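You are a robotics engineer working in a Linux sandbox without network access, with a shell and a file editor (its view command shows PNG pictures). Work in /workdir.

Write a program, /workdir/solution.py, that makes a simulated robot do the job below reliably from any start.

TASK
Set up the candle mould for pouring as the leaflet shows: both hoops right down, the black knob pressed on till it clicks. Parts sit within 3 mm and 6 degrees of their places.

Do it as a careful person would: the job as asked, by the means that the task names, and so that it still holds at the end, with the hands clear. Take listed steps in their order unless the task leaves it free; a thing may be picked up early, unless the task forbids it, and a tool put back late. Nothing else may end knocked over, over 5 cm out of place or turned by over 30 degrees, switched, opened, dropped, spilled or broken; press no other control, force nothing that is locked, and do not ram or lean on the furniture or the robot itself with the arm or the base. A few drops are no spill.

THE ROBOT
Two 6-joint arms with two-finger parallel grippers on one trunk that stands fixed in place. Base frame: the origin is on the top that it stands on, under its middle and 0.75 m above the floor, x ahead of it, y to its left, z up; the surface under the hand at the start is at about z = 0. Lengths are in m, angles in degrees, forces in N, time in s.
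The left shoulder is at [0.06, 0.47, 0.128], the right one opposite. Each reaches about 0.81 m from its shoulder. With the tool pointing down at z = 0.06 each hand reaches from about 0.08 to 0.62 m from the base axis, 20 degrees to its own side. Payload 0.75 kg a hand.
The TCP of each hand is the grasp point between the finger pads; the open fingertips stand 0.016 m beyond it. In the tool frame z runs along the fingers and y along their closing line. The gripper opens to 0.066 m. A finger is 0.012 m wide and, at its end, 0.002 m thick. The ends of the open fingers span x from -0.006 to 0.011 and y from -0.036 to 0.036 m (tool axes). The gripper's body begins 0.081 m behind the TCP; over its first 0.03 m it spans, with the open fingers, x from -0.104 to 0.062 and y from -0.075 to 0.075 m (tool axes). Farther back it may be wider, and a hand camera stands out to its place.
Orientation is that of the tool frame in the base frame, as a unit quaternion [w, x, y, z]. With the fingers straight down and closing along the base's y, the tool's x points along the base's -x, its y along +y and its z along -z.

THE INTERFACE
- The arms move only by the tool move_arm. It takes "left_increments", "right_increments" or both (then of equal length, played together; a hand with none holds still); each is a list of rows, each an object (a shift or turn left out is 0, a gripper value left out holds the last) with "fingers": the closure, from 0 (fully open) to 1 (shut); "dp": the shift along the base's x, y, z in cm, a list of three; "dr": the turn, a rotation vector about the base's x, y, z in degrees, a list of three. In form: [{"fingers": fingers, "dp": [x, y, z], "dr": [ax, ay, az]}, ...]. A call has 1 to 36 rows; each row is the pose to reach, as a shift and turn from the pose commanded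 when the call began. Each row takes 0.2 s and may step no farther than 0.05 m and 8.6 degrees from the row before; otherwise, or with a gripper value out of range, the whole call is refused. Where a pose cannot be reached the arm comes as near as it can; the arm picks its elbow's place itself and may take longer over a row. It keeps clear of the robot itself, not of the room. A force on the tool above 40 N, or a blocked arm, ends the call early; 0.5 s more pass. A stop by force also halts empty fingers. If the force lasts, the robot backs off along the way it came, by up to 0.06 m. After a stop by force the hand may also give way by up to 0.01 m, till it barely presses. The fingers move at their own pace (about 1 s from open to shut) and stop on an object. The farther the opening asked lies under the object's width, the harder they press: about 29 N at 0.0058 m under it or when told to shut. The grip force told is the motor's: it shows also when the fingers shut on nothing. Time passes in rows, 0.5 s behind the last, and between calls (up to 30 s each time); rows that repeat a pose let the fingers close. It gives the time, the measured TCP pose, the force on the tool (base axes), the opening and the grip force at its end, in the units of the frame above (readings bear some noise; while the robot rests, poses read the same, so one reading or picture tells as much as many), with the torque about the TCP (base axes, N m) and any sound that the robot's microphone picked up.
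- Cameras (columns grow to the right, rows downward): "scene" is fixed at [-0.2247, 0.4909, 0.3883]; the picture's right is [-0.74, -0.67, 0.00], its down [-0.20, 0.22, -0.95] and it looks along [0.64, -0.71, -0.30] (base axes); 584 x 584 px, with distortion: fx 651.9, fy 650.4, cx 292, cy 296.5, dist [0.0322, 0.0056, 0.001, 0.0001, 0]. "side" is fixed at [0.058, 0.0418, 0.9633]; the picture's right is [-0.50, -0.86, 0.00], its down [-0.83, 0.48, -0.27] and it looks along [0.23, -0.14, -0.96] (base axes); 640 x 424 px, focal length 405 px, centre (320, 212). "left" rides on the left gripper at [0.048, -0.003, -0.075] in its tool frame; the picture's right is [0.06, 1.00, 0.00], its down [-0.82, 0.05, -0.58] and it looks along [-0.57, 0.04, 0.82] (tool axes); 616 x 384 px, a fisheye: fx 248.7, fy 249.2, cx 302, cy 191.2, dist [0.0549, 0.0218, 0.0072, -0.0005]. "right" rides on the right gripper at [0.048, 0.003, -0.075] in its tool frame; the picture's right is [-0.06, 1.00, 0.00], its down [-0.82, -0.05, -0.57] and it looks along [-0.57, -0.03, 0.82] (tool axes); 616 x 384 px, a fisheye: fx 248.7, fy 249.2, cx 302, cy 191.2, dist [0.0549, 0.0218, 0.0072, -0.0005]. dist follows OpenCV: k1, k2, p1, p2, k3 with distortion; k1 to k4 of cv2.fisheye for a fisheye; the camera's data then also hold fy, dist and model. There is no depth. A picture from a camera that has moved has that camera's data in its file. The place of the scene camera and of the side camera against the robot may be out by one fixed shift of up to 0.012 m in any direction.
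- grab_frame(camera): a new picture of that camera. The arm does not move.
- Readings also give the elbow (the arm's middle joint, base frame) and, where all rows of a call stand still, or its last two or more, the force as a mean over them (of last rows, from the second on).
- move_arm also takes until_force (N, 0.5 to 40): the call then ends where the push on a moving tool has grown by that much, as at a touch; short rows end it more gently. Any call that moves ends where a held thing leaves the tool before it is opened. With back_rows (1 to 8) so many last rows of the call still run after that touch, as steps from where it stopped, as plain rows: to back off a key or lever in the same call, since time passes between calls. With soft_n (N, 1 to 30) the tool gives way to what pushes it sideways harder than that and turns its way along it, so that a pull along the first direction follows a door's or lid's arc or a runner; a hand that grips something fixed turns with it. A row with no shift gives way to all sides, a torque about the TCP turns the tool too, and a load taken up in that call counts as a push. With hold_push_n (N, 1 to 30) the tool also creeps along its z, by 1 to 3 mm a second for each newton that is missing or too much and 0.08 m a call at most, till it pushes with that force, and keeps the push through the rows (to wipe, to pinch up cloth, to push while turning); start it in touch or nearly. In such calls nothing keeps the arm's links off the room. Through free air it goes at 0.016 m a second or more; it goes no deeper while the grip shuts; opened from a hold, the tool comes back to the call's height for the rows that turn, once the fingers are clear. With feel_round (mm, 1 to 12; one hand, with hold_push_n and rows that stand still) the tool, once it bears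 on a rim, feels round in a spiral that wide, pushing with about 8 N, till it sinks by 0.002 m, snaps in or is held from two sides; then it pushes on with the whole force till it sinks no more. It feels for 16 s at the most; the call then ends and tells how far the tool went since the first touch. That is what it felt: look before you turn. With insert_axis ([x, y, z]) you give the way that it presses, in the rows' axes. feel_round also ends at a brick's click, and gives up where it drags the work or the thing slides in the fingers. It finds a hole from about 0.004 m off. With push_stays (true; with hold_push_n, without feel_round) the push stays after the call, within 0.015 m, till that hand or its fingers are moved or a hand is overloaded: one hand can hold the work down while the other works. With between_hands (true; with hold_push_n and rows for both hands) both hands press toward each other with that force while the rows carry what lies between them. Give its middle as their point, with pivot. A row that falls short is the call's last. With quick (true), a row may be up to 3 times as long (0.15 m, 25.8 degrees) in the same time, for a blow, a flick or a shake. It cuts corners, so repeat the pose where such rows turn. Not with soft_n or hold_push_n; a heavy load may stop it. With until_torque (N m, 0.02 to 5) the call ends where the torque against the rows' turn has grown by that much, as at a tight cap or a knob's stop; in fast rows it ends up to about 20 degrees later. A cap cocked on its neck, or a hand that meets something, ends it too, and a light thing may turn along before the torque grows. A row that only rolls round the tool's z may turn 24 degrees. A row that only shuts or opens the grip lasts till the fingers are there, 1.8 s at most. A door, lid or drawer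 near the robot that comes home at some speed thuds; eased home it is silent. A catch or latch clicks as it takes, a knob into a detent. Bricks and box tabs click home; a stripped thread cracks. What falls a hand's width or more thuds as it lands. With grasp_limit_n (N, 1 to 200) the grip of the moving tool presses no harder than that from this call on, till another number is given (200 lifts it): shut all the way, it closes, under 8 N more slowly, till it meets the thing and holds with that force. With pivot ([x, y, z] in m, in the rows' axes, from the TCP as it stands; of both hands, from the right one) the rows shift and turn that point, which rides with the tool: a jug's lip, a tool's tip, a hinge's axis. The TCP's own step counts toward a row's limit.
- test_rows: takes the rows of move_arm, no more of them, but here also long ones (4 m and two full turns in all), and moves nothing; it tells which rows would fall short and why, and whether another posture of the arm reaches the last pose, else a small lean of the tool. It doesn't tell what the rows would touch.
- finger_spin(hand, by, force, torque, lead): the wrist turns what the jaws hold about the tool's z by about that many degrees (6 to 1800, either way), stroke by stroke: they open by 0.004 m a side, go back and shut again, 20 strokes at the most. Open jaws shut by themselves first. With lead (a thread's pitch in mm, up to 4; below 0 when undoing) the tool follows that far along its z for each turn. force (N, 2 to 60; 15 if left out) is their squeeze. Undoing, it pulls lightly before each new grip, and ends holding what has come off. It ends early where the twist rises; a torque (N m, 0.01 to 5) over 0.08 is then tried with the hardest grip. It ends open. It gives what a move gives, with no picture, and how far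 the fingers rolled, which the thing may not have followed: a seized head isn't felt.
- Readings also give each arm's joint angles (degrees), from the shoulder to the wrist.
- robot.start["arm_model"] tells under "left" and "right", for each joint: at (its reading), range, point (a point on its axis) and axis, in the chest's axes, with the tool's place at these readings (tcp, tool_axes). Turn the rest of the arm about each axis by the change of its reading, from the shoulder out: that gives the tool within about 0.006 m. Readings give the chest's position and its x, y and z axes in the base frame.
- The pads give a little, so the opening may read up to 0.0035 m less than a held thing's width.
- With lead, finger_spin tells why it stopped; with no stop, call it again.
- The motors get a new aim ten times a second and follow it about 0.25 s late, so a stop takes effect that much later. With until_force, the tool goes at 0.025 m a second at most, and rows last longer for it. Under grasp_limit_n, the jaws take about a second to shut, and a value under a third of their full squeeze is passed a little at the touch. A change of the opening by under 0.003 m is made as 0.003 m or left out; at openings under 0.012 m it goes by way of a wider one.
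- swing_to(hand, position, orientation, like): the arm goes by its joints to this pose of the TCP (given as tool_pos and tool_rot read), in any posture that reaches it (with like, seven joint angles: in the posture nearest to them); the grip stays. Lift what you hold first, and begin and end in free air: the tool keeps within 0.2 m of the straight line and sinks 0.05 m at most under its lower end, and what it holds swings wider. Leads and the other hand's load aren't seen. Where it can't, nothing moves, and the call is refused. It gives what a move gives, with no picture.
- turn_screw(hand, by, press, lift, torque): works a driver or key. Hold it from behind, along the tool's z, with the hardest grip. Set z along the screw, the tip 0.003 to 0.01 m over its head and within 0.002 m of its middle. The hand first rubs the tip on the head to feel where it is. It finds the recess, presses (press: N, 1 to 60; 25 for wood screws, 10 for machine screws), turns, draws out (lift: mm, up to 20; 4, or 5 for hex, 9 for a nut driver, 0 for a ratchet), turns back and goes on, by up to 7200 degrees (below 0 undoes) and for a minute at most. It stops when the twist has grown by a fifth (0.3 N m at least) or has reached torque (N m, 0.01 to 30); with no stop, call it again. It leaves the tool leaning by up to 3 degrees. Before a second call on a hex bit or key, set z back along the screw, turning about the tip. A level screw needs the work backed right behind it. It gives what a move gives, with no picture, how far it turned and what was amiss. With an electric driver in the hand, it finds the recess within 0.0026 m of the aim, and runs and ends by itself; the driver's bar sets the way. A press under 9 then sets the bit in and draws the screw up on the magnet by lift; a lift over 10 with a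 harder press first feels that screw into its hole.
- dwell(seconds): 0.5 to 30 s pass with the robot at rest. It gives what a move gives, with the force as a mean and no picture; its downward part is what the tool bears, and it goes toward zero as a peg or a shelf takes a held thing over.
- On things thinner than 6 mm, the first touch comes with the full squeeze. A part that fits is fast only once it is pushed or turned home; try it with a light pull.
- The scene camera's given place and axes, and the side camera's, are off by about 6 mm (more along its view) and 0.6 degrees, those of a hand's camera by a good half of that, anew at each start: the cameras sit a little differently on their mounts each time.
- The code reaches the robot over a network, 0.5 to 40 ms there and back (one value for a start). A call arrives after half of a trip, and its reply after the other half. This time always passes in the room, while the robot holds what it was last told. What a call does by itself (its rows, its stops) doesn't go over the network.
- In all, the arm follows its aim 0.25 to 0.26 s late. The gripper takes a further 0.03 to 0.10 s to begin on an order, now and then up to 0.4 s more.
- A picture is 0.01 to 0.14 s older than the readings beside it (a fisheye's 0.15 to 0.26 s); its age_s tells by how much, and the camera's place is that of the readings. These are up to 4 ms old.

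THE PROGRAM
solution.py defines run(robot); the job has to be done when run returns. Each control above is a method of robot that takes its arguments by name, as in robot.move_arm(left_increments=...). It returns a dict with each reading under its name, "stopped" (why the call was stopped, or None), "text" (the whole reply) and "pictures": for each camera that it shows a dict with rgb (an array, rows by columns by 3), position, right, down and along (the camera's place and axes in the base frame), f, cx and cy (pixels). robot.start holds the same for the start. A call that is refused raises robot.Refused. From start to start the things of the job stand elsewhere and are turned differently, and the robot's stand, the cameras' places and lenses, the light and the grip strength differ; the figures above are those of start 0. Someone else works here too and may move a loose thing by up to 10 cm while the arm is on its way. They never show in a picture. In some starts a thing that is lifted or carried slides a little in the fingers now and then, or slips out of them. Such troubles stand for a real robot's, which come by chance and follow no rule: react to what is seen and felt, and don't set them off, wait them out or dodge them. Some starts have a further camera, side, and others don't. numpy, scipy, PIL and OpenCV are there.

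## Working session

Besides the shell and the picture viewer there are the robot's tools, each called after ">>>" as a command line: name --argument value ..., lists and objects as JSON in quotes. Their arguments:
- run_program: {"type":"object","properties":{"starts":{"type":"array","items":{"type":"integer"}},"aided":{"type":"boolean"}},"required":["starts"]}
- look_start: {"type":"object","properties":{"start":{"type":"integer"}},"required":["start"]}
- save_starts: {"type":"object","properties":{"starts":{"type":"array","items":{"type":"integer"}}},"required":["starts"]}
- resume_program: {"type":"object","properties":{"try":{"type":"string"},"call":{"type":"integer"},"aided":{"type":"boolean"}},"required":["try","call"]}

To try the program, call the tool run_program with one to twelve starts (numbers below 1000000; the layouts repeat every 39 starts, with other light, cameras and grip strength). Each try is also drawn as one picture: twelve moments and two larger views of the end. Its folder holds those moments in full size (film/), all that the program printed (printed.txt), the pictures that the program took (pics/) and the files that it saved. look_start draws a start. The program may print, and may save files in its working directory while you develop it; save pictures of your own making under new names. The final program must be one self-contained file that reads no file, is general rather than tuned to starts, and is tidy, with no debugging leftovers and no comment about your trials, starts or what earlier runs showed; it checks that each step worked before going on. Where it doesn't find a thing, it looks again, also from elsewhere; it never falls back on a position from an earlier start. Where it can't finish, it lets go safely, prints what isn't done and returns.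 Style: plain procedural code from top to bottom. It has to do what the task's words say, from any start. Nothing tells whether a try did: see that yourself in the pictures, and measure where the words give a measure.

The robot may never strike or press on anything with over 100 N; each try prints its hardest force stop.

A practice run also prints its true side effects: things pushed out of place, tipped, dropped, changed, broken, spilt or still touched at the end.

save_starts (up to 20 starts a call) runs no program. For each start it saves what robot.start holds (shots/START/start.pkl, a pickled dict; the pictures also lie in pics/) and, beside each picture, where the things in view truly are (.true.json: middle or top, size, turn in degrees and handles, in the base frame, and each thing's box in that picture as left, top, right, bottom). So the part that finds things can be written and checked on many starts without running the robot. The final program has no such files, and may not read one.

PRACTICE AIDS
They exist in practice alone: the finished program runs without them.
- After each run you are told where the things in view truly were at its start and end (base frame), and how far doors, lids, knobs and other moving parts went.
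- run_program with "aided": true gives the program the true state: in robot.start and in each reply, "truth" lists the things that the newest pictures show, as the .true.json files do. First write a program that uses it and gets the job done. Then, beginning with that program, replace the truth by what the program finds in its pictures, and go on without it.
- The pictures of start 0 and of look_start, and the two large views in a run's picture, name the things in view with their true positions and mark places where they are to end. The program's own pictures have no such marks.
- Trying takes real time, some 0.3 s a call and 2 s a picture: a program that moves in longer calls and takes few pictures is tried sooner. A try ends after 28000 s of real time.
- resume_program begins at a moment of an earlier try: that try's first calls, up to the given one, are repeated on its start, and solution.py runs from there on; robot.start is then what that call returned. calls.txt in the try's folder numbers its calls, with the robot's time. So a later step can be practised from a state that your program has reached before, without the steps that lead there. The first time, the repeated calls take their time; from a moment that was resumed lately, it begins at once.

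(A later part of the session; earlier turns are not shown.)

```bash
cd /workdir; sed -n 1000,1520p solution.py
```

```text
def stencil(part):
    """Weights for what a resting part covers from above, less a margin round it, and the height of that outline."""
    kind, reach = part["kind"], 43.5 * MM if stands(part) else 96 * MM
    x, y = np.meshgrid(span(reach, CELL) / MM, span(reach, CELL) / MM, indexing="ij")
    r = np.hypot(x, y)
    if not stands(part):
        rays = np.dstack([x * MM, y * MM, -10 + 0 * x]).reshape(-1, 3)
        top = (10 - 10 * cast([part], 10 * UP, rays / norm(rays)[:, None])[0] / norm(rays)).reshape(x.shape) / MM
        inside = (top > 0) & ((top < 45) | (kind != "pin"))
        beside, off = (cv2.distanceTransform(np.uint8(~mask), cv2.DIST_L2, 3) * CELL / MM for mask in (inside, top > 0))
        edge = inside & (cv2.erode(np.uint8(inside), np.ones((3, 3))) == 0)
        around, z = (off > 4) & (beside < 11), top[edge].mean()
    elif kind == "bar":
        inside, around, z = (abs(x) < 32) & (abs(y) < 5), (abs(x) < 42) & (abs(y) > 11) & (abs(y) < 17), 8
    elif kind == "half":
        inside, z = (abs(r - 19.5) < 1.6) & (x > 0), 100
        around = ((abs(abs(r - 19.5) - 5.5) < 1.5) & (x > 0)) | ((abs(r - 19.5) < 1.6) & (x < -3))
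    else:
        low, high, z = RINGS[kind]
        inside, around = (r >= low) & (r < high), ((r > high + 5) & (r < high + 11)) | (r < low - 10)
    return (inside / inside.sum() - around / around.sum()).astype(np.float32), z * MM


def candidates(cams, model, floor):
    """The places and yaws on a floor where the pictures best agree with a resting part's stencil."""
    kind, (weights, height) = model["kind"], stencil(model)
    grid = ground_grid((-0.03, 0), 0.32, 0.51, CELL)
    total, seen = 0, 0
    for cam in cams:
        looks = likeness(cam, "pin" if kind == "half" and not stands(model) else kind)
        plan, sight = plan_view(cam, looks, grid, floor + height)
        weight = sight * ramp(norm(grid - cam["p"][:2]) / cam["p"][2], 1.5, 0.5)
        total, seen = total + plan * weight, seen + weight
    merged = (total / (seen + 0.1)).astype(np.float32)
    best, yaws = np.full(merged.shape, -1.0), np.zeros(merged.shape)
    for yaw in [0] if kind in RINGS and stands(model) else range(0, 360, 12 if stands(model) else 6):
        spin = cv2.getRotationMatrix2D((len(weights) // 2,) * 2, yaw, 1)
        score = cv2.filter2D(merged, -1, cv2.warpAffine(weights, spin, weights.shape))
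        best, yaws = np.maximum(best, score), np.where(score > best, yaw * DEG, yaws)
    best *= {MAT: on_mat(grid, 0.02) & (np.abs(grid).max(2) > 0.058),
             BASE_TOP: np.abs(grid).max(2) < 0.07,
             0: ~on_mat(grid, -0.01) & (grid[..., 0] < 0.22)}[floor]
    found = []
    for _ in range(5 if stands(model) else 2):
        cell = np.unravel_index(best.argmax(), best.shape)
        for flip in [0] if stands(model) or kind == "pin" else [0, np.pi]:
            found.append((best[cell], carried(dict(p=np.r_[grid[cell], floor], R=rz(yaws[cell] + flip)), model)))
        best[norm(grid - grid[cell]) < (0.025 if stands(model) else 0.05)] = -1
    return found


def surroundings(cam=None, without=None):
    return [SCENE["board"], SCENE["base"]] + things(cam, without)


def watching(cams, point, count=3):
    """The pictures that show a point best: near it, and clear of the fingers."""
    def merit(cam):
        uv = project(cam, point + 0.02 * np.array([(1, 0, 0), (-1, 0, 0), (0, 1, 0), (0, -1, 0), (0, 0, 0)]))
        return (in_view(cam, uv) * sample(free_of_fingers(cam), uv)).mean() / norm(point - cam["p"]) ** 2
    return [cam for cam in sorted(cams, key=merit, reverse=True)[:count] if merit(cam) > 0]


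def clearly_better(part, other, by=1.12):
    return part["support"] > by * other["support"] and part["fit"] > by * other["fit"]


def support_of(part):
    """The point of a loose part whose height is surest, in its own axes."""
    return 13 * MM * UP if part["kind"] == "pin" else local(part, middle(part))


def fit_loose(cams, part, name=None):
    """Fit a loose part to the pictures.  It stays as it rests unless it clearly leans on something."""
    cams, others = watching(cams, middle(part)), surroundings(None, name)
    spin = 10 if part["kind"] in ("half", "bar") else 0.01
    tilt, lift = (0.05, 0.2) if len(cams) > 1 else (0.3, 1.0)
    if part["kind"] == "bar":
        tilts, lift = [6, 6], 4
    else:
        tilts = [tilt, tilt] if part["R"][2, 2] > 0.999 else [3, 0.7]
    covs = spread([*tilts, spin], [3, 3, lift], part["R"]), spread([5, 5, spin], 3, part["R"])
    level, free = (refine(cams, part, others, cov, NEAR + FINE, support_of(part)) for cov in covs)
    return free if clearly_better(free, level) else level


def settled(half):
    """A lying half as it comes to rest where it is; across the mat's edge, that is aslant."""
    centre, tips = world(half, np.array([13, 0, 46]) * MM), turn(lattice(span(12, 1.5), span(12, 1.5), [0]) * DEG)
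    points = (surface_points(half) - centre) @ tips.transpose(0, 2, 1) + centre
    lifts = (ground(points[..., :2]) - points[..., 2]).max(1)
    return turned(half, tips[lifts.argmin()], centre, lifts.min() * UP)


def fit_fallen(cams, part):
    """Fit a lying part, which may be some way off its stencil.  A pin may be propped up and a half may have rolled."""
    side, rise = part["R"][:, 1], np.arcsin(part["R"][2, 2]) / DEG
    dips = [angle for angle in span(9, 1.5) if rise - angle > -7] if part["kind"] == "pin" else [0]
    rolls = span(24, 24) if part["kind"] == "half" and part["R"][2, 0] < 0 else [0]
    if part["kind"] == "half" and not on_mat(middle(part)[:2], -0.05):
        part = settled(part)
    turns = lattice(span(6, 1.5), dips, span(8, 8) if len(rolls) > 1 else [0]) * DEG @ [UP, side, part["R"][:, 2]]
    shifts = lattice(span(6, 2), span(4, 1)) * MM @ [np.cross(side, UP), side]
    cams, pivot = watching(cams, middle(part)), world(part, support_of(part))
    guesses = [dict(part, R=part["R"] @ rz(roll * DEG)) for roll in rolls]
    fits = [fit_loose(cams, best_shift(cams, guess, surroundings(), pivot, turns, shifts)) for guess in guesses]
    return max(fits, key=lambda fit: fit["support"] * fit["fit"])


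def sureness(part, floor):
    """Over 1 for a sure find: by its colour, by how well its edges match, and by how many of them show.

    A lying half may mirror what is beside it, so that its edges hardly show; but nothing else has its colour and size.
    """
    plenty = dict(pin=200, half=200, bar=100, knob=40).get(part["kind"], 150)
    evidence = part["score"] * part["fit"] * min(1, part["support"] / plenty)
    by_colour = min(part["score"] / 0.6, part["fit"] / 0.2) if part["kind"] == "half" and not stands(part) else 0
    return max(by_colour, min(part["fit"] / 0.28, evidence / (0.125 if floor else 0.18)))


def likelier(part, other):
    """Of two readings of one thing the one with more edges matched is likelier; of two things, the closer match."""
    if norm(middle(part) - middle(other)) < 0.03 and not face_down(part) and not face_down(other):
        return part["support"] * part["fit"] > other["support"] * other["fit"]
    return part["score"] * part["fit"] ** 2 > other["score"] * other["fit"] ** 2


def neighbours(name):
    """The loose parts near a part, nearest first."""
    gaps = {other: norm(middle(part) - middle(PARTS[name])) for other, part in PARTS.items() if not on_mould(part)}
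    return [other for other in sorted(gaps, key=gaps.get) if other != name and gaps[other] < 0.14]


def known(guess):
    """Whether a candidate is where another part is known to be."""
    return any(norm((middle(guess) - middle(other))[:2]) < (0.008 if on_mould(other) else 0.02) for other in things())


def find(cams, name, least=1.0):
    """Search the pictures for a part, standing or fallen, on the mat, the base or the table.  True if found."""
    PARTS.pop(name, None)
    kind, found = KINDS[name], None
    for floor, lean in lattice([MAT, BASE_TOP, 0], [0] + LEANS[kind]):
        if found and on_mat(middle(found)[:2], 0) and (floor == 0 or (stands(found) and found["fit"] > 0.5)):
            break
        for score, guess in candidates(cams, resting(kind, lean), floor):
            if score > 0.17 and not known(guess):
                part = dict(fit_fallen(cams, guess) if lean else fit_loose(cams, guess), name=name, score=score)
                if sureness(part, floor) > least and (not found or likelier(part, found)):
                    found = part
    if found:
        PARTS[name] = found
    return found is not None


def find_again(cams, name, least=1.0):
    """Search for a lost part.  Whatever moved it may have moved its neighbours too, so these are checked as well."""
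    if not find(cams, name, least):
        return False
    for other in neighbours(name):
        was, PARTS[other] = PARTS[other], fit_loose(cams, PARTS[other], other)
        if PARTS[other]["fit"] < 0.28 and not find(cams, other):
            PARTS[other] = was
    return True


# ---------------------------------------------------------------- planning

# For each part, heights of its foot in mm: where it is clear of the mould, where it meets the rim that it has
# to pass, the stages that it is lowered by and where it rests; and the yaws that it may have, if it shows one.
SEATS = {"pin": dict(clear=60, rim=25, stages=[12.5], rest=15),
         "first half": dict(clear=47, rim=35, stages=[30, 22.5], rest=25, yaws=[-90]),
         "second half": dict(clear=47, rim=35, stages=[30, 22.5], rest=25, yaws=[90]),
         "large hoop": dict(clear=188, rim=125, stages=[119, 105, 91, 81, 70], rest=35),
         "small hoop": dict(clear=188, rim=125, stages=[119, 107, 95, 83], rest=86.5),
         "collar": dict(clear=188, rim=125, stages=[119, 110], rest=113),
         "bar": dict(clear=186, rim=171, stages=[165, 153, 138], rest=141, yaws=[90, -90]),
         "knob": dict(clear=186, rim=171, stages=[165, 156], rest=157.5)}
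UNGUIDED = ("bar", "knob")
DETOUR = dict.fromkeys(SHAPES, 3.0) | dict(pin=12.0)

# The hand as boxes (x from, x to, y from, y to, z from, z to); a finger's y counts from its tip.
FINGER_BOXES = np.array([(-4, 12, 0, 4, 8, 16), (-9, 14, 0, 10, -5, 8), (-15, 17, 1, 17, -22, -5),
                         (-22, 21, 2, 26, -40, -22), (-28, 28, 5, 30, -81, -40)]) * MM
PALM_BOXES = np.array([(-104, 62, -75, 75, -150, -81), (34, 66, -20, 20, -100, -66),
                       (-50, 50, -50, 50, -240, -150)]) * MM
PAD = np.array([4.5, 0, 9]) * MM

# Each kind's radius and height (mm); the width and height at which a round one is pinched; and the greatest slant
# of a grip (degrees) with which it can still be seated.
SIZE = dict(pin=(17.5, 156), half=(23, 100), red=(28.4, 16), blue=(26.5, 16), collar=(29, 28), bar=(33.5, 14),
            knob=(10, 21))
PINCH = dict(red=(56.8, 14), blue=(53, 11), collar=(56, 17), knob=(19.8, 12))
MOST_TILT = dict(pin=85, half=10, red=10, blue=20, collar=40, bar=10, knob=20)
ALL_ROUND = np.arange(0, 360, 15)


def robot_points():
    """Points on the trunk, and on the room that each arm keeps free round its own foot."""
    def column(place, heights, radii):
        angle, z = lattice(ALL_ROUND * DEG, np.arange(0, heights[-1], 0.015)).T
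        radius = np.interp(z, heights, radii)
        return np.c_[place[0] + radius * np.cos(angle), place[1] + radius * np.sin(angle), z]

    points = [column((0, 0), [0.11, 0.12, 0.45], [0.06, 0.03, 0.03])]
    points += [column(SHOULDER[hand], [0.075, 0.13, 0.2], [0.11, 0.06, 0.06]) for hand in HANDS]
    return np.vstack(points) + ARM["right"]["errors"][6:9] - SHOULDER["right"]


def obstacles(*without):
    """Points on all that stands on the board, on the slope behind it that is kept for the leaflet, and on the robot."""
    y, z = lattice(span(0.25, 0.015), np.arange(0, 0.27, 0.015)).T
    slope = np.c_[0.203 + 0.63 * z, y, z]
    bodies = [SCENE["board"], SCENE["base"]] + [part for name, part in PARTS.items() if name not in without]
    return np.vstack([slope, robot_points()] + [surface_points(b) for b in bodies])


def hand_boxes(opening):
    return np.vstack([FINGER_BOXES + np.array([0, 0, 1, 1, 0, 0]) * opening / 2, PALM_BOXES])


def clearance(tool, opening, cloud, held=None):
    """The least gap between the hand, with what it holds, and the points."""
    X = local(tool, cloud)
    X = X[(np.abs(X[:, :2]) < 0.14).all(1) & (X[:, 2] < 0.05)]
    X[:, 1] = np.abs(X[:, 1])
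    boxes = hand_boxes(opening)
    gap = norm(np.maximum(0, np.maximum(boxes[:, ::2] - X[:, None], X[:, None] - boxes[:, 1::2]))).min(initial=0.035)
    if held:
        radius, height = np.array(SIZE[held["kind"]]) * MM
        X = local(carried(tool, held), cloud)
        if held["kind"] == "pin":
            radius = np.where(X[:, 2] > 0.03, 3 * MM, radius)
        beside, beyond = norm(X[:, :2]) - radius, np.maximum(-X[:, 2], X[:, 2] - height)
        gap = min(gap, np.hypot(np.maximum(beside, 0), np.maximum(beyond, 0)).min())
    return gap


def palm_height(tool):
    corners = np.array([(b[i], s * b[3], b[k]) for b in PALM_BOXES for i in (0, 1) for s in (-1, 1) for k in (4, 5)])
    return world(tool, corners)[:, 2].min()


def lowest_point(part):
    r, z = part["solids"][0]["profile"].T
    upness = part["R"][2, 2]
    return part["p"][2] + (z * upness - r * np.sqrt(max(0, 1 - upness ** 2))).min()


def fingertips(tool, opening):
    return world(tool, lattice([-1 * MM, 11.3 * MM], [-opening / 2, opening / 2], [15.6 * MM]))


def headroom(tool, held=None):
    """How high the hand, with what it holds, is over the mat."""
    tips = fingertips(tool, FULL_OPENING)[:, 2].min()
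    return min(palm_height(tool), tips, lowest_point(carried(tool, held)) if held else np.inf) - MAT


def raised(pose, dz):
    return dict(pose, p=pose["p"] + dz * UP)


def backed(tool, distance):
    return dict(tool, p=world(tool, [0, 0, -distance]))


def tool_for(part, held):
    """The tool's pose that gives a held part the pose of part."""
    R = part["R"] @ held["R"].T
    return dict(p=part["p"] - R @ held["p"], R=R)


def grip(kind, yaw, tilt, pinch, width, slack, cost):
    """A part's pose in the tool's axes with its point pinch between the pads, which come in width + slack apart."""
    R, pinch = upright(yaw * DEG, tilt * DEG).T, np.array(pinch) * MM
    return dict(p=PAD - R @ pinch, R=R, kind=kind, solids=SHAPES[kind], pinch=pinch, width=width * MM,
                opening=min(FULL_OPENING, (width + slack) * MM), cost=cost + max(2 * tilt, -3.5 * tilt) * DEG)


def grips(part):
    """The grips on a part, cheapest first, in groups that differ only by a turn that the part doesn't show."""
    kind, groups = part["kind"], []
    for slack, cost in ((14, 0), (8, 1.5)):
        if kind == "bar":
            groups += [[grip(kind, yaw, 0, (x, 0, z), width, slack, cost + abs(x) / 8)] for yaw in (0, 180)
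                       for x, z, width in ((0, 10, 16), (-4, 10, 16), (4, 10, 16), (-22, 9, 12), (22, 9, 12))]
            groups += [[grip(kind, yaw, 0, (0, 0, 16), 16, slack, cost + 2)] for yaw in ALL_ROUND]
        elif kind == "half" and stands(part):
            groups += [[grip(kind, yaw, 0, (8, 0, 90), 42, slack, cost)] for yaw in (0, 180)]
            groups += [[grip(kind, angle + side, tilt, rz(angle * DEG) @ (19.5, 0, 90), 3, slack, cost + 2)]
                       for angle in (0, -25, 25, -50, 50) for side in (-90, 90) for tilt in (0, 20)]
        elif kind == "half":
            slants = [(tilt * way, z) for tilt in range(55, 126, 10) for way in (1, -1) for z in (35, 50, 74)]
            groups += [[grip(kind, yaw, tilt, (x, 0, z), 46 - 3 * (z > 60), slack, cost + x / 10 + abs(50 - z) / 20)]
                       for yaw in (0, 180) for x in (2, 10.5, 14) for tilt, z in slants]
        elif kind == "pin":
            for tilt in range(0, 81, 10):
                heights = [(156 - 64 / np.cos(tilt * DEG), 0)] if tilt < 55 else [(50, 0), (35, 0.5), (64, 1), (80, 4)]
                groups += [[grip(kind, yaw, tilt, (0, 0, z), 6, 2 * slack, cost + more) for yaw in ALL_ROUND]
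                           for z, more in heights]
        else:
            width, z = PINCH[kind]
            groups += [[grip(kind, yaw, tilt, (0, 0, z + 2 * np.sin(2 * abs(tilt) * DEG)), width, slack, cost)
                        for yaw in ALL_ROUND] for tilt in range(-30, 81, 10)]
    return sorted(groups, key=lambda group: group[0]["cost"])


def tilt_of(held):
    return np.arccos(np.clip(-held["R"][2, 2], -1, 1))


def shows_yaw(held):
    """Whether a held half has its open side toward the camera.  Only then is it seen to turn in the fingers."""
    return held["R"][0, 0] < 0


def strain(hand, poses):
    """How awkward the poses are for the arm; more so where it has balked before, and infinite out of its reach."""
    worst = 0
    for pose in poses:
        q = joints_to(hand, pose)
        if q is None or palm_height(pose) < MAT + 0.008:
            return np.inf
        balks = sum(np.abs(q - goal).max() < 8 * DEG for goal in ARM[hand]["balked"])
        q = q / DEG
        elbow = np.interp(q[2], [18, 28, 45, 150, 172], [4, 1.15, 0, 0, 1.5])
        worst = max(worst, 2 * balks + elbow + (q[3] / 45) ** 2
                    + max(0, 30 - q[4], q[4] - 110) / 15 + (q[5] / 200) ** 2 + max(0, abs(q[5]) - 150) / 8)
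    return worst


def pose_cost(hand, poses, opening, cloud):
    """How awkward and how crowded the poses are for a hand; the first is the lowest."""
    tips = fingertips(poses[0], opening)
    cost = strain(hand, poses) if (tips[:, 2] > ground(tips[:, :2])).all() else np.inf
    gap = min(clearance(pose, opening, cloud) for pose in poses) if cost < np.inf else 0
    return cost + 3 * max(0, 1 - gap / 0.018) ** 2 + (4 * MM / gap) ** 2 if gap > 1.5 * MM else np.inf


def lifted(hand, pose, z):
    """The pose at another height, drawn toward the shoulder as far as the arm's reach asks; None if that fails."""
    back = ARM[hand]["errors"][6:8] - pose["p"][:2]
    for share in np.arange(0, 0.45, 0.03):
        moved = dict(p=np.r_[pose["p"][:2] + share * back, z], R=pose["R"])
        q = joints_to(hand, moved)
        if q is not None and q[2] > 25 * DEG:
            return moved
    return None


def ways_between(hand, start, goal):
    """Lists of waypoints that go up, across (round about, perhaps) and down; short and low ones first."""
    way = goal["p"] - start["p"] + 1e-9
    side = np.cross(UP, way) / norm(way[:2])
    lowest = 0 if ARM[hand]["holds"] or norm(way[:2]) < 0.04 else 0.15
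    ups, downs = ([pose for pose in [end] + [lifted(hand, end, z) for z in np.arange(end["p"][2] + 0.025, 0.335, 0.025)]
                   if pose and pose["p"][2] > lowest] for end in (start, goal))
    halfway = tool_at(ARM[hand]["errors"], (ARM[hand]["q"] + joints_to(hand, goal)) / 2)["R"]
    bends = [[lifted(hand, dict(p=start["p"] + way / 2 + bend * side, R=halfway), z)]
             for bend in (0, -0.06, 0.06, -0.12, 0.12, -0.2, 0.2) for z in np.arange(0.05, 0.335, 0.04) if z > lowest]
    ways = [[start, up] + bend + [down, goal] for up in ups for down in downs for bend in [[]] + bends if all(bend)]

    def effort(poses):
        p = np.array([pose["p"] for pose in poses])
        return norm(np.diff(p, axis=0)) @ (0.4 + p[1:, 2] + p[:-1, 2]) + 0.01 * len(p)
    return sorted(ways, key=effort)


def route(hand, goal, opening):
    """Waypoints on a clear way to a tool pose.  Near its ends the way may be as tight as they are."""
    arm, cloud, start = ARM[hand], obstacles(), tool_of(hand)
    if joints_to(hand, goal) is None:
        raise RuntimeError(f"the {hand} hand can't reach {goal['p'].round(3)}")

    def gap(tool):
        return min(clearance(tool, opening, cloud, arm["holds"]), headroom(tool, arm["holds"]))

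    def leeway(a, b):
        q = [arm["q"] if pose is start else joints_to(hand, pose) for pose in (a, b)]
        tools = [tool_at(arm["errors"], q) for q in joint_path(hand, *q, 0.015)]
        gaps = [(gap(tool), min(tight + 0.2 * norm(tool["p"] - p) for p, tight in ends)) for tool in tools]
        return min((gap for gap, enough in gaps if gap < enough), default=np.inf)

    ends = [(pose["p"], gap(pose) - 0.3 * abs(gap(pose)) - 0.001) for pose in (start, goal)]
    ways, leeways = ways_between(hand, start, goal), {}
    may_slide = arm["holds"] and arm["holds"]["kind"] == "pin"
    for margin in (0.03 if may_slide else 0.02, 0.02, 0.01, 0.005, 0.002):
        for poses in ways:
            legs = [(a, b) for a, b in zip(poses, poses[1:]) if a is not b]
            for a, b in sorted(legs, key=lambda leg: (id(leg[0]), id(leg[1])) not in leeways):
                if (id(a), id(b)) not in leeways:
                    leeways[id(a), id(b)] = leeway(a, b)
                if leeways[id(a), id(b)] < margin:
                    break
            else:
                return [b for _, b in legs]
    raise RuntimeError(f"the {hand} hand finds no clear way")


def viewpoint(hand, point, back, height, swing=0.0):
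    """A tool pose from which the camera looks at a point from the side of its own arm."""
    away = point[:2] - ARM[hand]["errors"][6:8]
    yaw = np.arctan2(away[1], away[0]) + swing
    for more, tilt in lattice(np.arange(0, 0.4, 0.03), np.array([0, 10, 20]) * DEG):
        pose = dict(p=np.r_[point[:2], height] - rz(yaw)[:, 0] * (back + more), R=upright(yaw, tilt))
        if strain(hand, [pose]) < 1 and clearance(pose, FULL_OPENING, obstacles()) > 0.015:
            return pose
    raise RuntimeError(f"the {hand} hand finds no place to look from")


def hover(part, held):
    """The tool's pose drawn back from its grip on a part, with the fingertips well clear of that."""
    ends = world(held, np.outer([0, SIZE[part["kind"]][1] * MM], UP))
    return backed(tool_for(part, held), max(0.045, 0.04 - ends[:, 2].min()))


def handling_cost(hand, part, held, cloud):
    """How awkward it is for a hand to take the part up, or put it down, with this grip."""
    tool = tool_for(part, held)
    return pose_cost(hand, [tool, raised(tool, 0.02), backed(tool, 0.022), hover(part, held)], held["opening"], cloud)


def cheapest(options):
    return min(options, key=lambda option: option[0])


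def seat_plan(hand, name, held, cloud):
    """The best yaw at which a hand can bring the part it holds to its seat, as (cost, yaw).

    The base is at the end of the left arm's reach, so that arm seats only the pin, which doesn't stand safely.
    The second half turns the first into line with itself, so its yaw has to be sure.
    """
    seat, options = SEATS[name], [(np.inf, 0)]
    cloud = cloud[norm(cloud[:, :2]) > 0.035]
    fit_grip = norm(held["pinch"][:2]) < 15 * MM and tilt_of(held) < (MOST_TILT[held["kind"]] + 8) * DEG
    if fit_grip and (hand == "right" or name == "pin") and (name != "second half" or shows_yaw(held)):
        for yaw in np.array(seat.get("yaws", ALL_ROUND)) * DEG:
            low, high = (tool_for(dict(p=z * MM * UP, R=rz(yaw)), held) for z in (seat["stages"][-1], seat["clear"]))
            cost = pose_cost(hand, [low, high, backed(low, 0.05)], held["opening"], cloud)
            options.append((cost + 2 * (hand == "left"), yaw))
    return cheapest(options)


def landing(place, held):
    """A part's pose as it is let go on a place.  A squat one in a slanting grip leans, to keep the hand off the mat."""
    lean = 0 if held["kind"] in ("pin", "half") else np.clip(tilt_of(held) - 30 * DEG, 0, 28 * DEG)
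    axis = np.cross(UP, tool_for(place, held)["R"][:, 2])
    part = dict(place, R=turn(lean * axis / (norm(axis) + 1e-9)) @ place["R"])
    return raised(part, MAT - surface_points(part)[:, 2].min())


def detours(held):
    """How often a part must be put down if this grip can't seat it: twice for a half that it can't even stand up."""
    return 2 if held["kind"] == "half" and palm_height(tool_for(dict(p=0 * UP, R=np.eye(3)), held)) < 0.012 else 1


def take_plan(name, part, cloud, hands, most_detours):
    """The best hand and grip for a part, as (cost, hand, grip); one that can't seat it costs detours."""
    best = (np.inf, None, None)
    for group in grips(part):
        detour = DETOUR[part["kind"]] * detours(group[0]) ** 2 if detours(group[0]) <= most_detours else np.inf
        for hand in hands:
            if group[0]["cost"] < best[0]:
                cost, held = cheapest((handling_cost(hand, part, held, cloud), held) for held in group)
                if cost + held["cost"] < best[0]:
                    cost += held["cost"] + min(seat_plan(hand, name, held, cloud)[0], detour)
                    best = cheapest([best, (cost, hand, held)])
    return best


def can_take(name, cloud):
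    return take_plan(name, PARTS[name], cloud, HANDS, 2)[0] < np.inf


def first_to_take(name):
    """The part itself, or a loose neighbour that has to be moved before a hand can get at it."""
    if not can_take(name, obstacles(name)):
        for other in neighbours(name):
            if can_take(name, obstacles(name, other)) and can_take(other, obstacles(other)):
                return other
    return name


def lying_as_held(held):
    """A long part at rest on its side, rolled so that the hand that holds it is above."""
    down = held["R"][2]
    if held["kind"] == "half":
        return resting("half", 90 if down[0] > 0 else -90)
    model = resting("pin", LEANS["pin"][0])
    return dict(model, R=model["R"] @ rz(-np.arctan2(down[1], down[0])))


def best_place(hand, held, model, due):
    """Where to rest a held part as the model does: good to take it up again, and away from the part that is due."""
    name, kind, cloud, best = held["name"], held["kind"], obstacles(), (np.inf, None)
    points, tree = surface_points(model), cKDTree(cloud[:, :2])
    spots = lattice(np.arange(-0.12, 0.16, 0.02), span(0.34, 0.02))
    spots = spots[(tree.query(spots)[0] > SIZE[kind][0] * MM + 0.018) & (np.abs(spots).max(1) > 0.08)]
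    if due in PARTS:
        spots = spots[norm(spots - middle(PARTS[due])[:2]) > 0.14]
    reach = np.max([norm(spots - ARM[h]["errors"][6:8]) for h in (hand, "right")], 0)
    slant, more = np.sin(tilt_of(held)) * stands(model), int(kind == "half" and not stands(model))
    for tried, spot in enumerate(spots[np.argsort(np.abs(reach - 0.4 - 0.1 * slant))]):
        options = []
        for yaw in ALL_ROUND * DEG:
            frame = dict(p=np.r_[spot, MAT], R=rz(yaw))
            place, under = carried(frame, model), world(frame, points)[:, :2]
            if on_mat(under, 0).all() and tree.query(under)[0].min() > 0.015:
                options.append((handling_cost(hand, landing(place, held), held, cloud), place))
        for cost, place in sorted(options, key=lambda option: option[0])[:1 if kind in RINGS and stands(model) else 8]:
            if cost < best[0]:
                best = cheapest([best, (cost + take_plan(name, place, cloud, ["right"], more)[0], place)])
        if best[0] < (1 if stands(model) else 5) + 3 * more + 0.04 * tried:
            break
    return best[1]


def rest_plan(hand, held, due):
    """Where a hand should put its part: upright if it can, but a pin that is held from the side is laid down."""
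```

```bash
cd /workdir; sed -n 1520,2024p solution.py
```

```text
    """Where a hand should put its part: upright if it can, but a pin that is held from the side is laid down."""
    sideways = held["kind"] in ("pin", "half") and np.sin(tilt_of(held)) > 0.8
    models = [] if sideways and (held["kind"] == "pin" or detours(held) > 1) else [resting(held["kind"], 0)]
    for model in models + ([lying_as_held(held)] if sideways else []):
        place = best_place(hand, held, model, due)
        if place:
            return place
    raise LookupError("there is no place to put it")


# ---------------------------------------------------------------- handling

def closure(opening):
    return float(np.clip(1 - opening / FULL_OPENING, 0, 1))


def set_fingers(robot, hand, opening):
    arm = ARM[hand]
    return send(robot, hand, [arm["q"] - sag(arm["q"]) + arm["bias"]] * (4 if opening else 7), closure(opening))


def retire(robot, hand):
    """Take a hand out to its side by a clear way."""
    home = robot_pose(hand, *PARK[hand])
    if norm(tool_of(hand)["p"] - home["p"]) > 0.03:
        go(robot, hand, route(hand, home, ARM[hand]["opening"]))


def travel(robot, hand, goal, opening=None):
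    """Take a hand to a pose by a clear way, with the other arm out of it."""
    retire(robot, "left" if hand == "right" else "right")
    poses = route(hand, goal, max(opening or 0, ARM[hand]["opening"]))
    go(robot, hand, poses, None if opening is None else closure(opening))


def settle(robot, hand, goal, point, tolerance, tries=5):
    """Nudge the tool until its point lies, sideways, within tolerance of where the goal pose has it."""
    for _ in range(tries):
        miss = world(goal, point) - world(tool_of(hand), point)
        if norm(miss[:2]) < tolerance and abs(miss[2]) < 1.5 * MM:
            break
        go(robot, hand, [goal], step=0.004)


def view(robot, hand, point, back, height, swing=0.0):
    travel(robot, hand, viewpoint(hand, point, back, height, swing), FULL_OPENING)
    return look(robot, hand)


def held_part(hand):
    return carried(tool_of(hand), ARM[hand]["holds"])


def foot_height(hand):
    return held_part(hand)["p"][2] / MM


def gripping(hand, held):
    return max(1.2 * MM, held["width"] - 7 * MM) < ARM[hand]["opening"] < held["width"] + 4.5 * MM


def centred(held):
    """A held part as the shut fingers have it: midway between the pads, and flat against them."""
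    axis, pinch = held["R"][:, 2], world(held, held["pinch"])
    level = turn(np.cross(axis, axis * [1, 0, 1]))
    return dict(held, R=level @ held["R"], p=pinch * [1, 0, 1] + level @ (held["p"] - pinch))


def check_held(robot, hand):
    """Measure how the part sits in the fingers; it may have slid or swung."""
    cam, held = look(robot, hand), ARM[hand]["holds"]
    if not gripping(hand, held):
        raise RuntimeError("it is no longer in the fingers")
    ARM[hand]["holds"] = relative(cam["tool"], fit_held(cam, held))
    if norm(rotvec(ARM[hand]["holds"]["R"] @ held["R"].T)) > 8 * DEG:
        raise RuntimeError("it has swung in the fingers")
    return cam


def fit_held(cam, held):
    """Fit a held part to a picture.  It stays as it sat unless it has clearly swung or slid between the pads."""
    tool = cam["tool"]
    part, others, pad = carried(tool, held), surroundings(cam, held["name"]), world(tool, PAD)
    turns = lattice([0], span(4, 1.0), [0]) * DEG @ tool["R"].T
    shifts = lattice(span(7.2, 1.2), span(0.8, 0.8), span(4, 2.0)) * MM @ tool["R"].T
    cov = spread([1.5, 3, 2], [2, 0.7, 2], tool["R"], tool["R"])
    swings, spins, slides = span(40, 8), [0], np.arange(-8, 30 if held["kind"] == "pin" else 9, 8)
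    if held["kind"] == "half":
        swings, spins = span(16, 8), span(9, 9) if shows_yaw(held) else [0]
    guesses = [part, best_shift([cam], part, others, pad, turns, shifts)]
    for swing, spin, slide in lattice(swings, spins, slides):
        R = turn(swing * DEG * tool["R"][:, 1]) @ turn(spin * DEG * part["R"][:, 2])
        guess = turned(part, R, pad, -slide * MM * R @ part["R"][:, 2])
        guesses.append(best_shift([cam], guess, others, pad, turns, shifts))
    same, near, *far = (rated(cam, refine([cam], b, others, cov, FINE, local(b, pad)), others) for b in guesses)
    near, far = near if clearly_better(near, same) else same, max(far, key=lambda part: part["support"] * part["fit"])
    return far if clearly_better(far, near, 1.2) else near


def check_base(cam):
    """The base has a little play in its brackets: note where it is now."""
    cov = spread([0.01, 0.01, 0.3], [0.4, 0.4, 0.01])
    SCENE["base"] = refine([cam], SCENE["base"], [SCENE["board"]] + things(cam), cov, FINE)


def lose(name, why):
    LAST_SEEN[name] = middle(PARTS.pop(name)) * [1, 1, 0]
    raise RuntimeError(why)


def check_loose(cam, name):
    """Note where a loose part is now, or give it up as lost if it isn't about where it was."""
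    part = fit_loose([cam], PARTS[name], name)
    if part["fit"] < (0.22 if stands(part) else 0.13):
        lose(name, "it isn't where it was")
    PARTS[name] = part
    if face_down(part):
        other = fit_loose([cam], turned(part, turn(np.pi * part["R"][:, 0]), middle(part)), name)
        if clearly_better(other, part):
            PARTS[name] = other
            raise RuntimeError("it lies the other way round")


def in_sight(hand, tool, point):
    cam = dict(ARM[hand]["lens"], **carried(tool, ARM[hand]["mount"]))
    return in_view(cam, project(cam, point + 0.015 * np.vstack([np.eye(3), -np.eye(3)]))).all()


def search(robot, name, sought=0):
    """Look for a part: first round where it was last seen, then all over the board.  True if it was found.

    The more often it has been sought in vain, the less is asked of a find, and the views differ each time.
    """
    cams, near = [], LAST_SEEN.pop(name, None)
    if near is not None:
        hand = min(HANDS, key=lambda h: norm(near - ARM[h]["errors"][6:9]) + 0.1 * (h == "left"))
        for back, swing in ((0.06, 0), (0.0, 50 * DEG), (0.0, -50 * DEG)):
            cams.append(view(robot, hand, near, back, 0.24, swing))
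            if len(cams) > 1 and find_again(cams, name):
                return True
    for hand in HANDS:
        for pose in survey_poses(hand, SURVEY_SHIFTS[sought]):
            if clearance(pose, FULL_OPENING, obstacles()) > 0.015:
                travel(robot, hand, pose, FULL_OPENING)
                cams.append(look(robot, hand))
    return find_again(cams, name, 0.9 ** sought)


def grasp(robot, name):
    """Shut the fingers of the better hand on a part, checking its place on the way.  Gives that hand."""
    _, hand, held = take_plan(name, PARTS[name], obstacles(name), HANDS, 2)
    if hand is None:
        lose(name, "neither hand can get at it")
    if in_sight(hand, hover(PARTS[name], held), PARTS[name]["p"]):
        travel(robot, hand, hover(PARTS[name], held), held["opening"])
        check_loose(look(robot, hand), name)
    else:
        check_loose(view(robot, hand, PARTS[name]["p"], 0.05, 0.2), name)
        travel(robot, hand, hover(PARTS[name], held), held["opening"])
    go(robot, hand, [hover(PARTS[name], held), tool_for(PARTS[name], held)], step=0.012)
    check_loose(look(robot, hand), name)
    settle(robot, hand, tool_for(PARTS[name], held), PAD, 1.0 * MM, 3)
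    set_fingers(robot, hand, 0)
    if not gripping(hand, held):
        lose(name, "the fingers missed it")
    part = relative(tool_of(hand), PARTS.pop(name))
    ARM[hand]["holds"] = centred(dict(held, name=name, p=part["p"], R=part["R"], taken_at=tool_of(hand)))
    return hand


def take(robot, name):
    hand = grasp(robot, name)
    go(robot, hand, [raised(tool_of(hand), 0.02)], step=0.012)


def let_go(robot, hand):
    part = held_part(hand)
    set_fingers(robot, hand, part["opening"])
    PARTS[part["name"]], ARM[hand]["holds"] = part, None
    withdraw(robot, hand)


def withdraw(robot, hand):
    """Draw the empty hand back along its fingers until nothing is near them."""
    tool, opening, cloud, goal = tool_of(hand), ARM[hand]["opening"], obstacles(), None
    tight = min(0.008, 0.5 * clearance(tool, opening, cloud))
    for back in np.arange(0.02, 0.15, 0.01):
        pose = backed(tool, back)
        if joints_to(hand, pose) is None or (back > 0.05 and clearance(pose, opening, cloud) < tight):
            break
        goal = pose
        if clearance(pose, 0, cloud) > 0.016 and headroom(pose) > 0.03:
            break
    if goal:
        go(robot, hand, [goal], step=0.012)


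def put_down(robot, hand, due):
    """Put the held part on the mat, where the right hand can take it well."""
    arm = ARM[hand]
    name, place = arm["holds"]["name"], rest_plan(hand, arm["holds"], due)

    def over_place(height):
        return raised(tool_for(landing(place, arm["holds"]), arm["holds"]), height)

    travel(robot, hand, over_place(0.02))
    check_held(robot, hand)
    settle(robot, hand, over_place(0.005), arm["holds"]["p"], 2 * MM, 2)
    go(robot, hand, [over_place(-0.002)], step=0.004, free=False)
    let_go(robot, hand)
    PARTS[name] = dict(place, name=name, p=np.r_[PARTS[name]["p"][:2], place["p"][2]])


def put_back(robot, hand):
    """Put the held part back where it was taken from."""
    goal = ARM[hand]["holds"]["taken_at"]
    travel(robot, hand, raised(goal, 0.02))
    go(robot, hand, [goal], step=0.004, free=False)
    let_go(robot, hand)


def let_down(robot, hand):
    """Lower the held part straight down until it meets something, and let go of it there."""
    for _ in range(40):
        room = headroom(tool_of(hand), ARM[hand]["holds"])
        goal = raised(tool_of(hand), -min(room, 0.008))
        go(robot, hand, [goal], step=0.004, free=False)
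        if room < 0.008 or tool_of(hand)["p"][2] > goal["p"][2] + 0.0035:
            break
    let_go(robot, hand)


def over_base(hand, z, yaw, aside=(0, 0)):
    """The tool's pose that stands the held part over the base: its foot z mm high, and aside (mm) off the axis."""
    p = SCENE["base"]["p"] * [1, 1, 0] + rz(yaw) @ np.r_[aside, z] * MM
    return tool_for(dict(p=p, R=rz(yaw)), ARM[hand]["holds"])


def dip(robot, hand, yaw, aside):
    """Dip the pin's spigot into its hole with the shoulder alone, so that no other joint jerks it aside."""
    arm, rim = ARM[hand], SEATS["pin"]["rim"]
    way = jacobian(chain(arm["q"] + arm["errors"][:6]), held_part(hand)["p"] - arm["errors"][6:9])[3:, 1]
    start = over_base(hand, rim, yaw, aside)
    settle(robot, hand, dict(start, p=start["p"] + 4 * MM * way / way[2]), arm["holds"]["p"], 0.45 * MM, 8)
    swing = (rim - 4 - foot_height(hand)) * MM / way[2]
    drive(robot, hand, [arm["q"] + [0, share * swing, 0, 0, 0, 0] for share in (0.4, 0.7, 1)], free=False)
    return foot_height(hand) < rim - 1.7


def misjudged(hand, yaw):
    """How far aside (mm) to aim a pin that met the base too high: it is farther from the camera than it looks."""
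    arm, high = ARM[hand], foot_height(hand) - SEATS["pin"]["rim"]
    sight = (held_part(hand)["p"] - camera_at(arm, arm["errors"], arm["q"])["p"]) @ rz(yaw)
    return np.interp(high, [0, 5, 7], [0, 5, 0]) * sight[:2] * sight[2] / (sight[2] ** 2 + 0.1 * sight @ sight)


def lower(robot, hand, name, yaw, aside):
    """Lower the held part by its stages.  False if it comes to rest too high."""
    seat = SEATS[name]
    if name != "pin":
        settle(robot, hand, over_base(hand, seat["rim"] + 2.5, yaw, aside), ARM[hand]["holds"]["p"], 0.6 * MM)
    elif not dip(robot, hand, yaw, aside):
        return False
    for z in seat["stages"]:
        go(robot, hand, [over_base(hand, z, yaw, aside)], step=0.004, free=False)
        if foot_height(hand) > max(z, seat["rest"]) + 3.4:
            return False
    return True


def clicked():
    return "snap" in SCENE["heard"] or "click" in SCENE["heard"]


def press_home(robot, hand, yaw):
    """Press the knob harder and harder until it clicks."""
    for z in (152, 148, 143, 137, 130):
        go(robot, hand, [over_base(hand, z, yaw)], step=0.003, free=False)
        if clicked():
            break
    return clicked()


def leave_seated(robot, hand, name, yaw):
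    """Let go of a seated part.  The pin leans as bar and knob are left, so they are first set over the axis."""
    if name in UNGUIDED:
        settle(robot, hand, over_base(hand, SEATS[name]["rest"] - 0.5, yaw), ARM[hand]["holds"]["p"], 0.7 * MM, 4)
    let_go(robot, hand)


def seat_part(robot, hand, name, yaw):
    """Bring the held part over the mould, line it up by sight and lower it; lift it and try again if it sticks.

    A half comes in from its own side.  Later tries aim at points round the measured axis.
    """
    seat, side = SEATS[name], np.array([KINDS[name] == "half", 0.0])
    travel(robot, hand, over_base(hand, seat["clear"], yaw, 55 * side))
    check_base(check_held(robot, hand))
    if side.any() or seat["clear"] - seat["rim"] > 30:
        go(robot, hand, [over_base(hand, seat["clear"], yaw, 55 * side),
                         over_base(hand, seat["rim"] + 9, yaw, 8 * side)], step=0.01)
        check_base(check_held(robot, hand))
    aim = 0.5 * side
    for attempt in range(14):
        SCENE["heard"] = ""
        aside = aim + 0.5 * np.sqrt(max(0, attempt - 1)) * rz(2.4 * attempt)[:2, 0]
        if lower(robot, hand, name, yaw, aside) and (name != "knob" or press_home(robot, hand, yaw)):
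            leave_seated(robot, hand, name, yaw)
            return
        if name == "pin":
            aim = misjudged(hand, yaw)
        go(robot, hand, [over_base(hand, seat["rim"] + 7, yaw, 1.5 * side)], step=0.006, free=False)
        check_base(check_held(robot, hand))
    raise RuntimeError("it won't go down")


def yaw_of(part):
    return np.arctan2(part["R"][1, 0], part["R"][0, 0])


def yaw_for(part):
    """The yaw nearest to its own that a part may have on the mould."""
    allowed = np.array(SEATS[part["name"]].get("yaws", [yaw_of(part) / DEG])) * DEG
    return allowed[np.abs(wrap(allowed - yaw_of(part))).argmin()]


def in_place(name, yaw=0.0):
    p = SCENE["base"]["p"] * [1, 1, 0] + SEATS[name]["rest"] * MM * UP
    return dict(body(SHAPES[KINDS[name]], p, rz(yaw)), kind=KINDS[name], name=name)


def fit_seated(cams, place):
    """Fit a part on the mould.  It is in its place unless it is clearly higher, aside or askew."""
    seat, others = SEATS[place["name"]], surroundings(None, place["name"])
    play = 12 if place["name"] in UNGUIDED else 0
    tilt, spin = dict(pin=(6, 0), half=(6, 30), bar=(0, 15), knob=(6, 0)).get(place["kind"], (21, 0))
    shifts = lattice(span(play, 1), span(play, 1), np.arange(-2, seat["rim"] - seat["rest"] + 6)) * MM
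    turns = lattice(span(tilt, 3), span(tilt, 3), span(spin, 3)) * DEG
    yaws = range(-60, 91, 30) if place["kind"] == "bar" else [0]
    guesses = [dict(place, R=rz(yaw * DEG) @ place["R"]) for yaw in yaws]
    guesses += [best_shift(cams, part, others, part["p"], np.zeros((1, 3)), shifts) for part in guesses]
    guesses = [best_shift(cams, part, others, part["p"], turns, np.outer(span(4, 1), UP) * MM) for part in guesses]
    cov = spread([2, 2, 4], [0.6 + play / 8, 0.6 + play / 8, 3])
    there, *moved = (refine(cams, part, others, cov, FINE) for part in [place] + guesses)
    best = max(moved, key=lambda part: part["support"] * part["fit"])
    return best if clearly_better(best, there) else there


def judge(robot, name):
    """Look at the mould from two sides and note where the part has come to rest.  True if that is its place."""
    place, height = in_place(name, yaw_for(PARTS[name])), 0.16 if SEATS[name]["rest"] < 100 else 0.21
    cams = [view(robot, "right", place["p"], 0.09, height, swing * DEG) for swing in (-35, 35)]
    least_fit = 0.36 if PARTS[name].get("guessed") else 0.25
    PARTS[name] = part = fit_seated(cams, place)
    if part["fit"] < least_fit:
        lose(name, "it isn't on the mould")
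    error, (aside, askew) = relative(place, part), (2, 3.5) if name in UNGUIDED else (3, 4.5)
    if norm(error["p"][:2]) > aside * MM or abs(error["p"][2]) > 2.5 * MM or norm(rotvec(error["R"])) > askew * DEG:
        return False
    PARTS[name] = place
    return name != "knob" or clicked()


def ease_down(robot, name):
    """Grip a part that sits too high or askew on the mould, straighten it and press it down.  True if it went."""
    hand = grasp(robot, name)
    yaw, rest = yaw_for(held_part(hand)), SEATS[name]["rest"]
    for z in (foot_height(hand) + 2, rest - 5):
        go(robot, hand, [over_base(hand, z, yaw)], step=0.004, free=False)
    down = press_home(robot, hand, yaw) if name == "knob" else foot_height(hand) < rest + 2.5
    leave_seated(robot, hand, name, yaw)
    return down


def bar_is_down():
    capped = "knob" in PARTS and on_mould(PARTS["knob"])
    return capped or PARTS["bar"]["p"][2] < (SEATS["bar"]["rest"] + 2.5) * MM


def square_bar(robot):
    """Pinch a wing of the bar, which is down but askew, and bring it round to its place.  True if it came along."""
    place, cloud = in_place("bar", yaw_for(PARTS["bar"])), obstacles("bar")
    bar = dict(in_place("bar", yaw_of(PARTS["bar"])), p=np.r_[PARTS["bar"]["p"][:2], place["p"][2]])
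    wings = [grip("bar", yaw, 0, (x, 0, 9), 12, 14, 0) for yaw in (0, 180) for x in (-26, 26)]
    cost, held = cheapest((handling_cost("right", bar, held, cloud) + handling_cost("right", place, held, cloud), held)
                          for held in wings)
    if cost == np.inf:
        raise RuntimeError("its wings are out of reach")
    travel(robot, "right", hover(bar, held), held["opening"])
    look(robot, "right")
    go(robot, "right", [hover(bar, held), tool_for(bar, held)], step=0.012)
    settle(robot, "right", tool_for(bar, held), PAD, 1.0 * MM, 3)
    set_fingers(robot, "right", 0)
    pinched = gripping("right", held)
    if pinched:
        go(robot, "right", [tool_for(place, held)], step=0.004, free=False)
        settle(robot, "right", tool_for(place, held), held["p"], 0.7 * MM, 4)
        PARTS["bar"] = place
    set_fingers(robot, "right", held["opening"])
    withdraw(robot, "right")
    return pinched


def back_off(robot, hand):
    """Lift the held part clear of the mould; a half also goes back to its own side of the pin."""
    part = held_part(hand)
    up = raised(tool_of(hand), max(0, SEATS[part["name"]]["clear"] * MM - lowest_point(part)))
    out = 0.05 * (part["kind"] == "half") * rz(yaw_for(part))[:, 0]
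    go(robot, hand, [up, dict(up, p=up["p"] + out)], step=0.01, free=False)


def recover(robot):
    """After a mishap: give up a part that has left the fingers, free one that hasn't, and draw an empty hand back."""
    for hand, arm in ARM.items():
        if arm["holds"]:
            heed(robot.dwell(seconds=1.5))
            part = held_part(hand)
            if not gripping(hand, part):
                LAST_SEEN[part["name"]], arm["holds"] = middle(part) * [1, 1, 0], None
                if norm(part["p"][:2]) < 0.02:
                    PARTS[part["name"]] = dict(part, p=part["p"] * UP, R=rz(yaw_for(part)), guessed=True)
            elif norm(middle(part)[:2]) < 0.04:
                back_off(robot, hand)
            elif foot_height(hand) < 80 and clearance(tool_of(hand), 0, obstacles(), arm["holds"]) < 3 * MM:
                go(robot, hand, [raised(tool_of(hand), 0.03)], step=0.01, free=False)
        if not arm["holds"] and tool_of(hand)["p"][2] < 0.2:
            set_fingers(robot, hand, min(FULL_OPENING, arm["opening"] + 0.006))
            withdraw(robot, hand)


def install(robot, name):
    """Get one part into its place, whatever state it is in.  True once it is seen there, or felt there thrice."""
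    felt, sought, troubled = 0, 0, False
    for _ in range(40):
        try:
            if troubled:
                troubled = False
                recover(robot)
            hand = next((hand for hand in HANDS if ARM[hand]["holds"]), None)
            if hand:
                held = ARM[hand]["holds"]
                cost, yaw = seat_plan(hand, held["name"], held, obstacles())
                if held["name"] != name or cost > DETOUR[held["kind"]]:
                    put_down(robot, hand, name)
                else:
                    seat_part(robot, hand, name, yaw)
            elif name not in PARTS:
                if not search(robot, name, sought):
                    if sought == 2:
                        raise LookupError("it is nowhere to be seen")
                    print(f"{name}: it isn't on the board; it may have fallen onto the mould")
                    PARTS[name], sought = dict(in_place(name), guessed=True), sought + 1
            elif not on_mould(PARTS[name]):
                take(robot, first_to_take(name))
            elif judge(robot, name) or felt == 3:
                return True
            elif name == "bar" and bar_is_down():
                felt += square_bar(robot)
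            else:
                felt += ease_down(robot, name)
        except RuntimeError as trouble:
            print(f"{name}: {trouble}")
            troubled = True
    return False


def find_parts(robot, cams):
    """Find all the parts before a hand goes down among them.  One that doesn't show is sought again in its turn."""
    for name in reversed(KINDS):
        find(cams, name)
    for name in KINDS:
        if name not in PARTS:
            try:
                search(robot, name, 1)
            except RuntimeError as trouble:
                print(f"{name}: {trouble}")


def stand_clear(robot):
    """Put back what is still held, or failing that set it down where it is, and take both hands away."""
    for attempt, release in enumerate([put_back, put_back, let_down, let_down, let_go]):
        try:
            if attempt in (1, 3):
                recover(robot)
            for hand in sorted(HANDS, key=lambda hand: not ARM[hand]["holds"]):
                if ARM[hand]["holds"]:
                    release(robot, hand)
                retire(robot, hand)
            return
        except RuntimeError as trouble:
            print(f"clearing up: {trouble}")


def run(robot):
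    """Install the parts in the leaflet's order.  The bar may turn as the knob goes on, so it is seen to once more."""
    wake(robot)
    todo = [*KINDS, "bar"]
    try:
        find_parts(robot, get_bearings(robot))
        while todo and install(robot, todo[0]):
            todo.pop(0)
    except Exception as trouble:
        print(f"{todo[0]}: {trouble}")
    stand_clear(robot)
    print("Not done: " + ", ".join(dict.fromkeys(todo)) if todo else "The mould is set up.")
```

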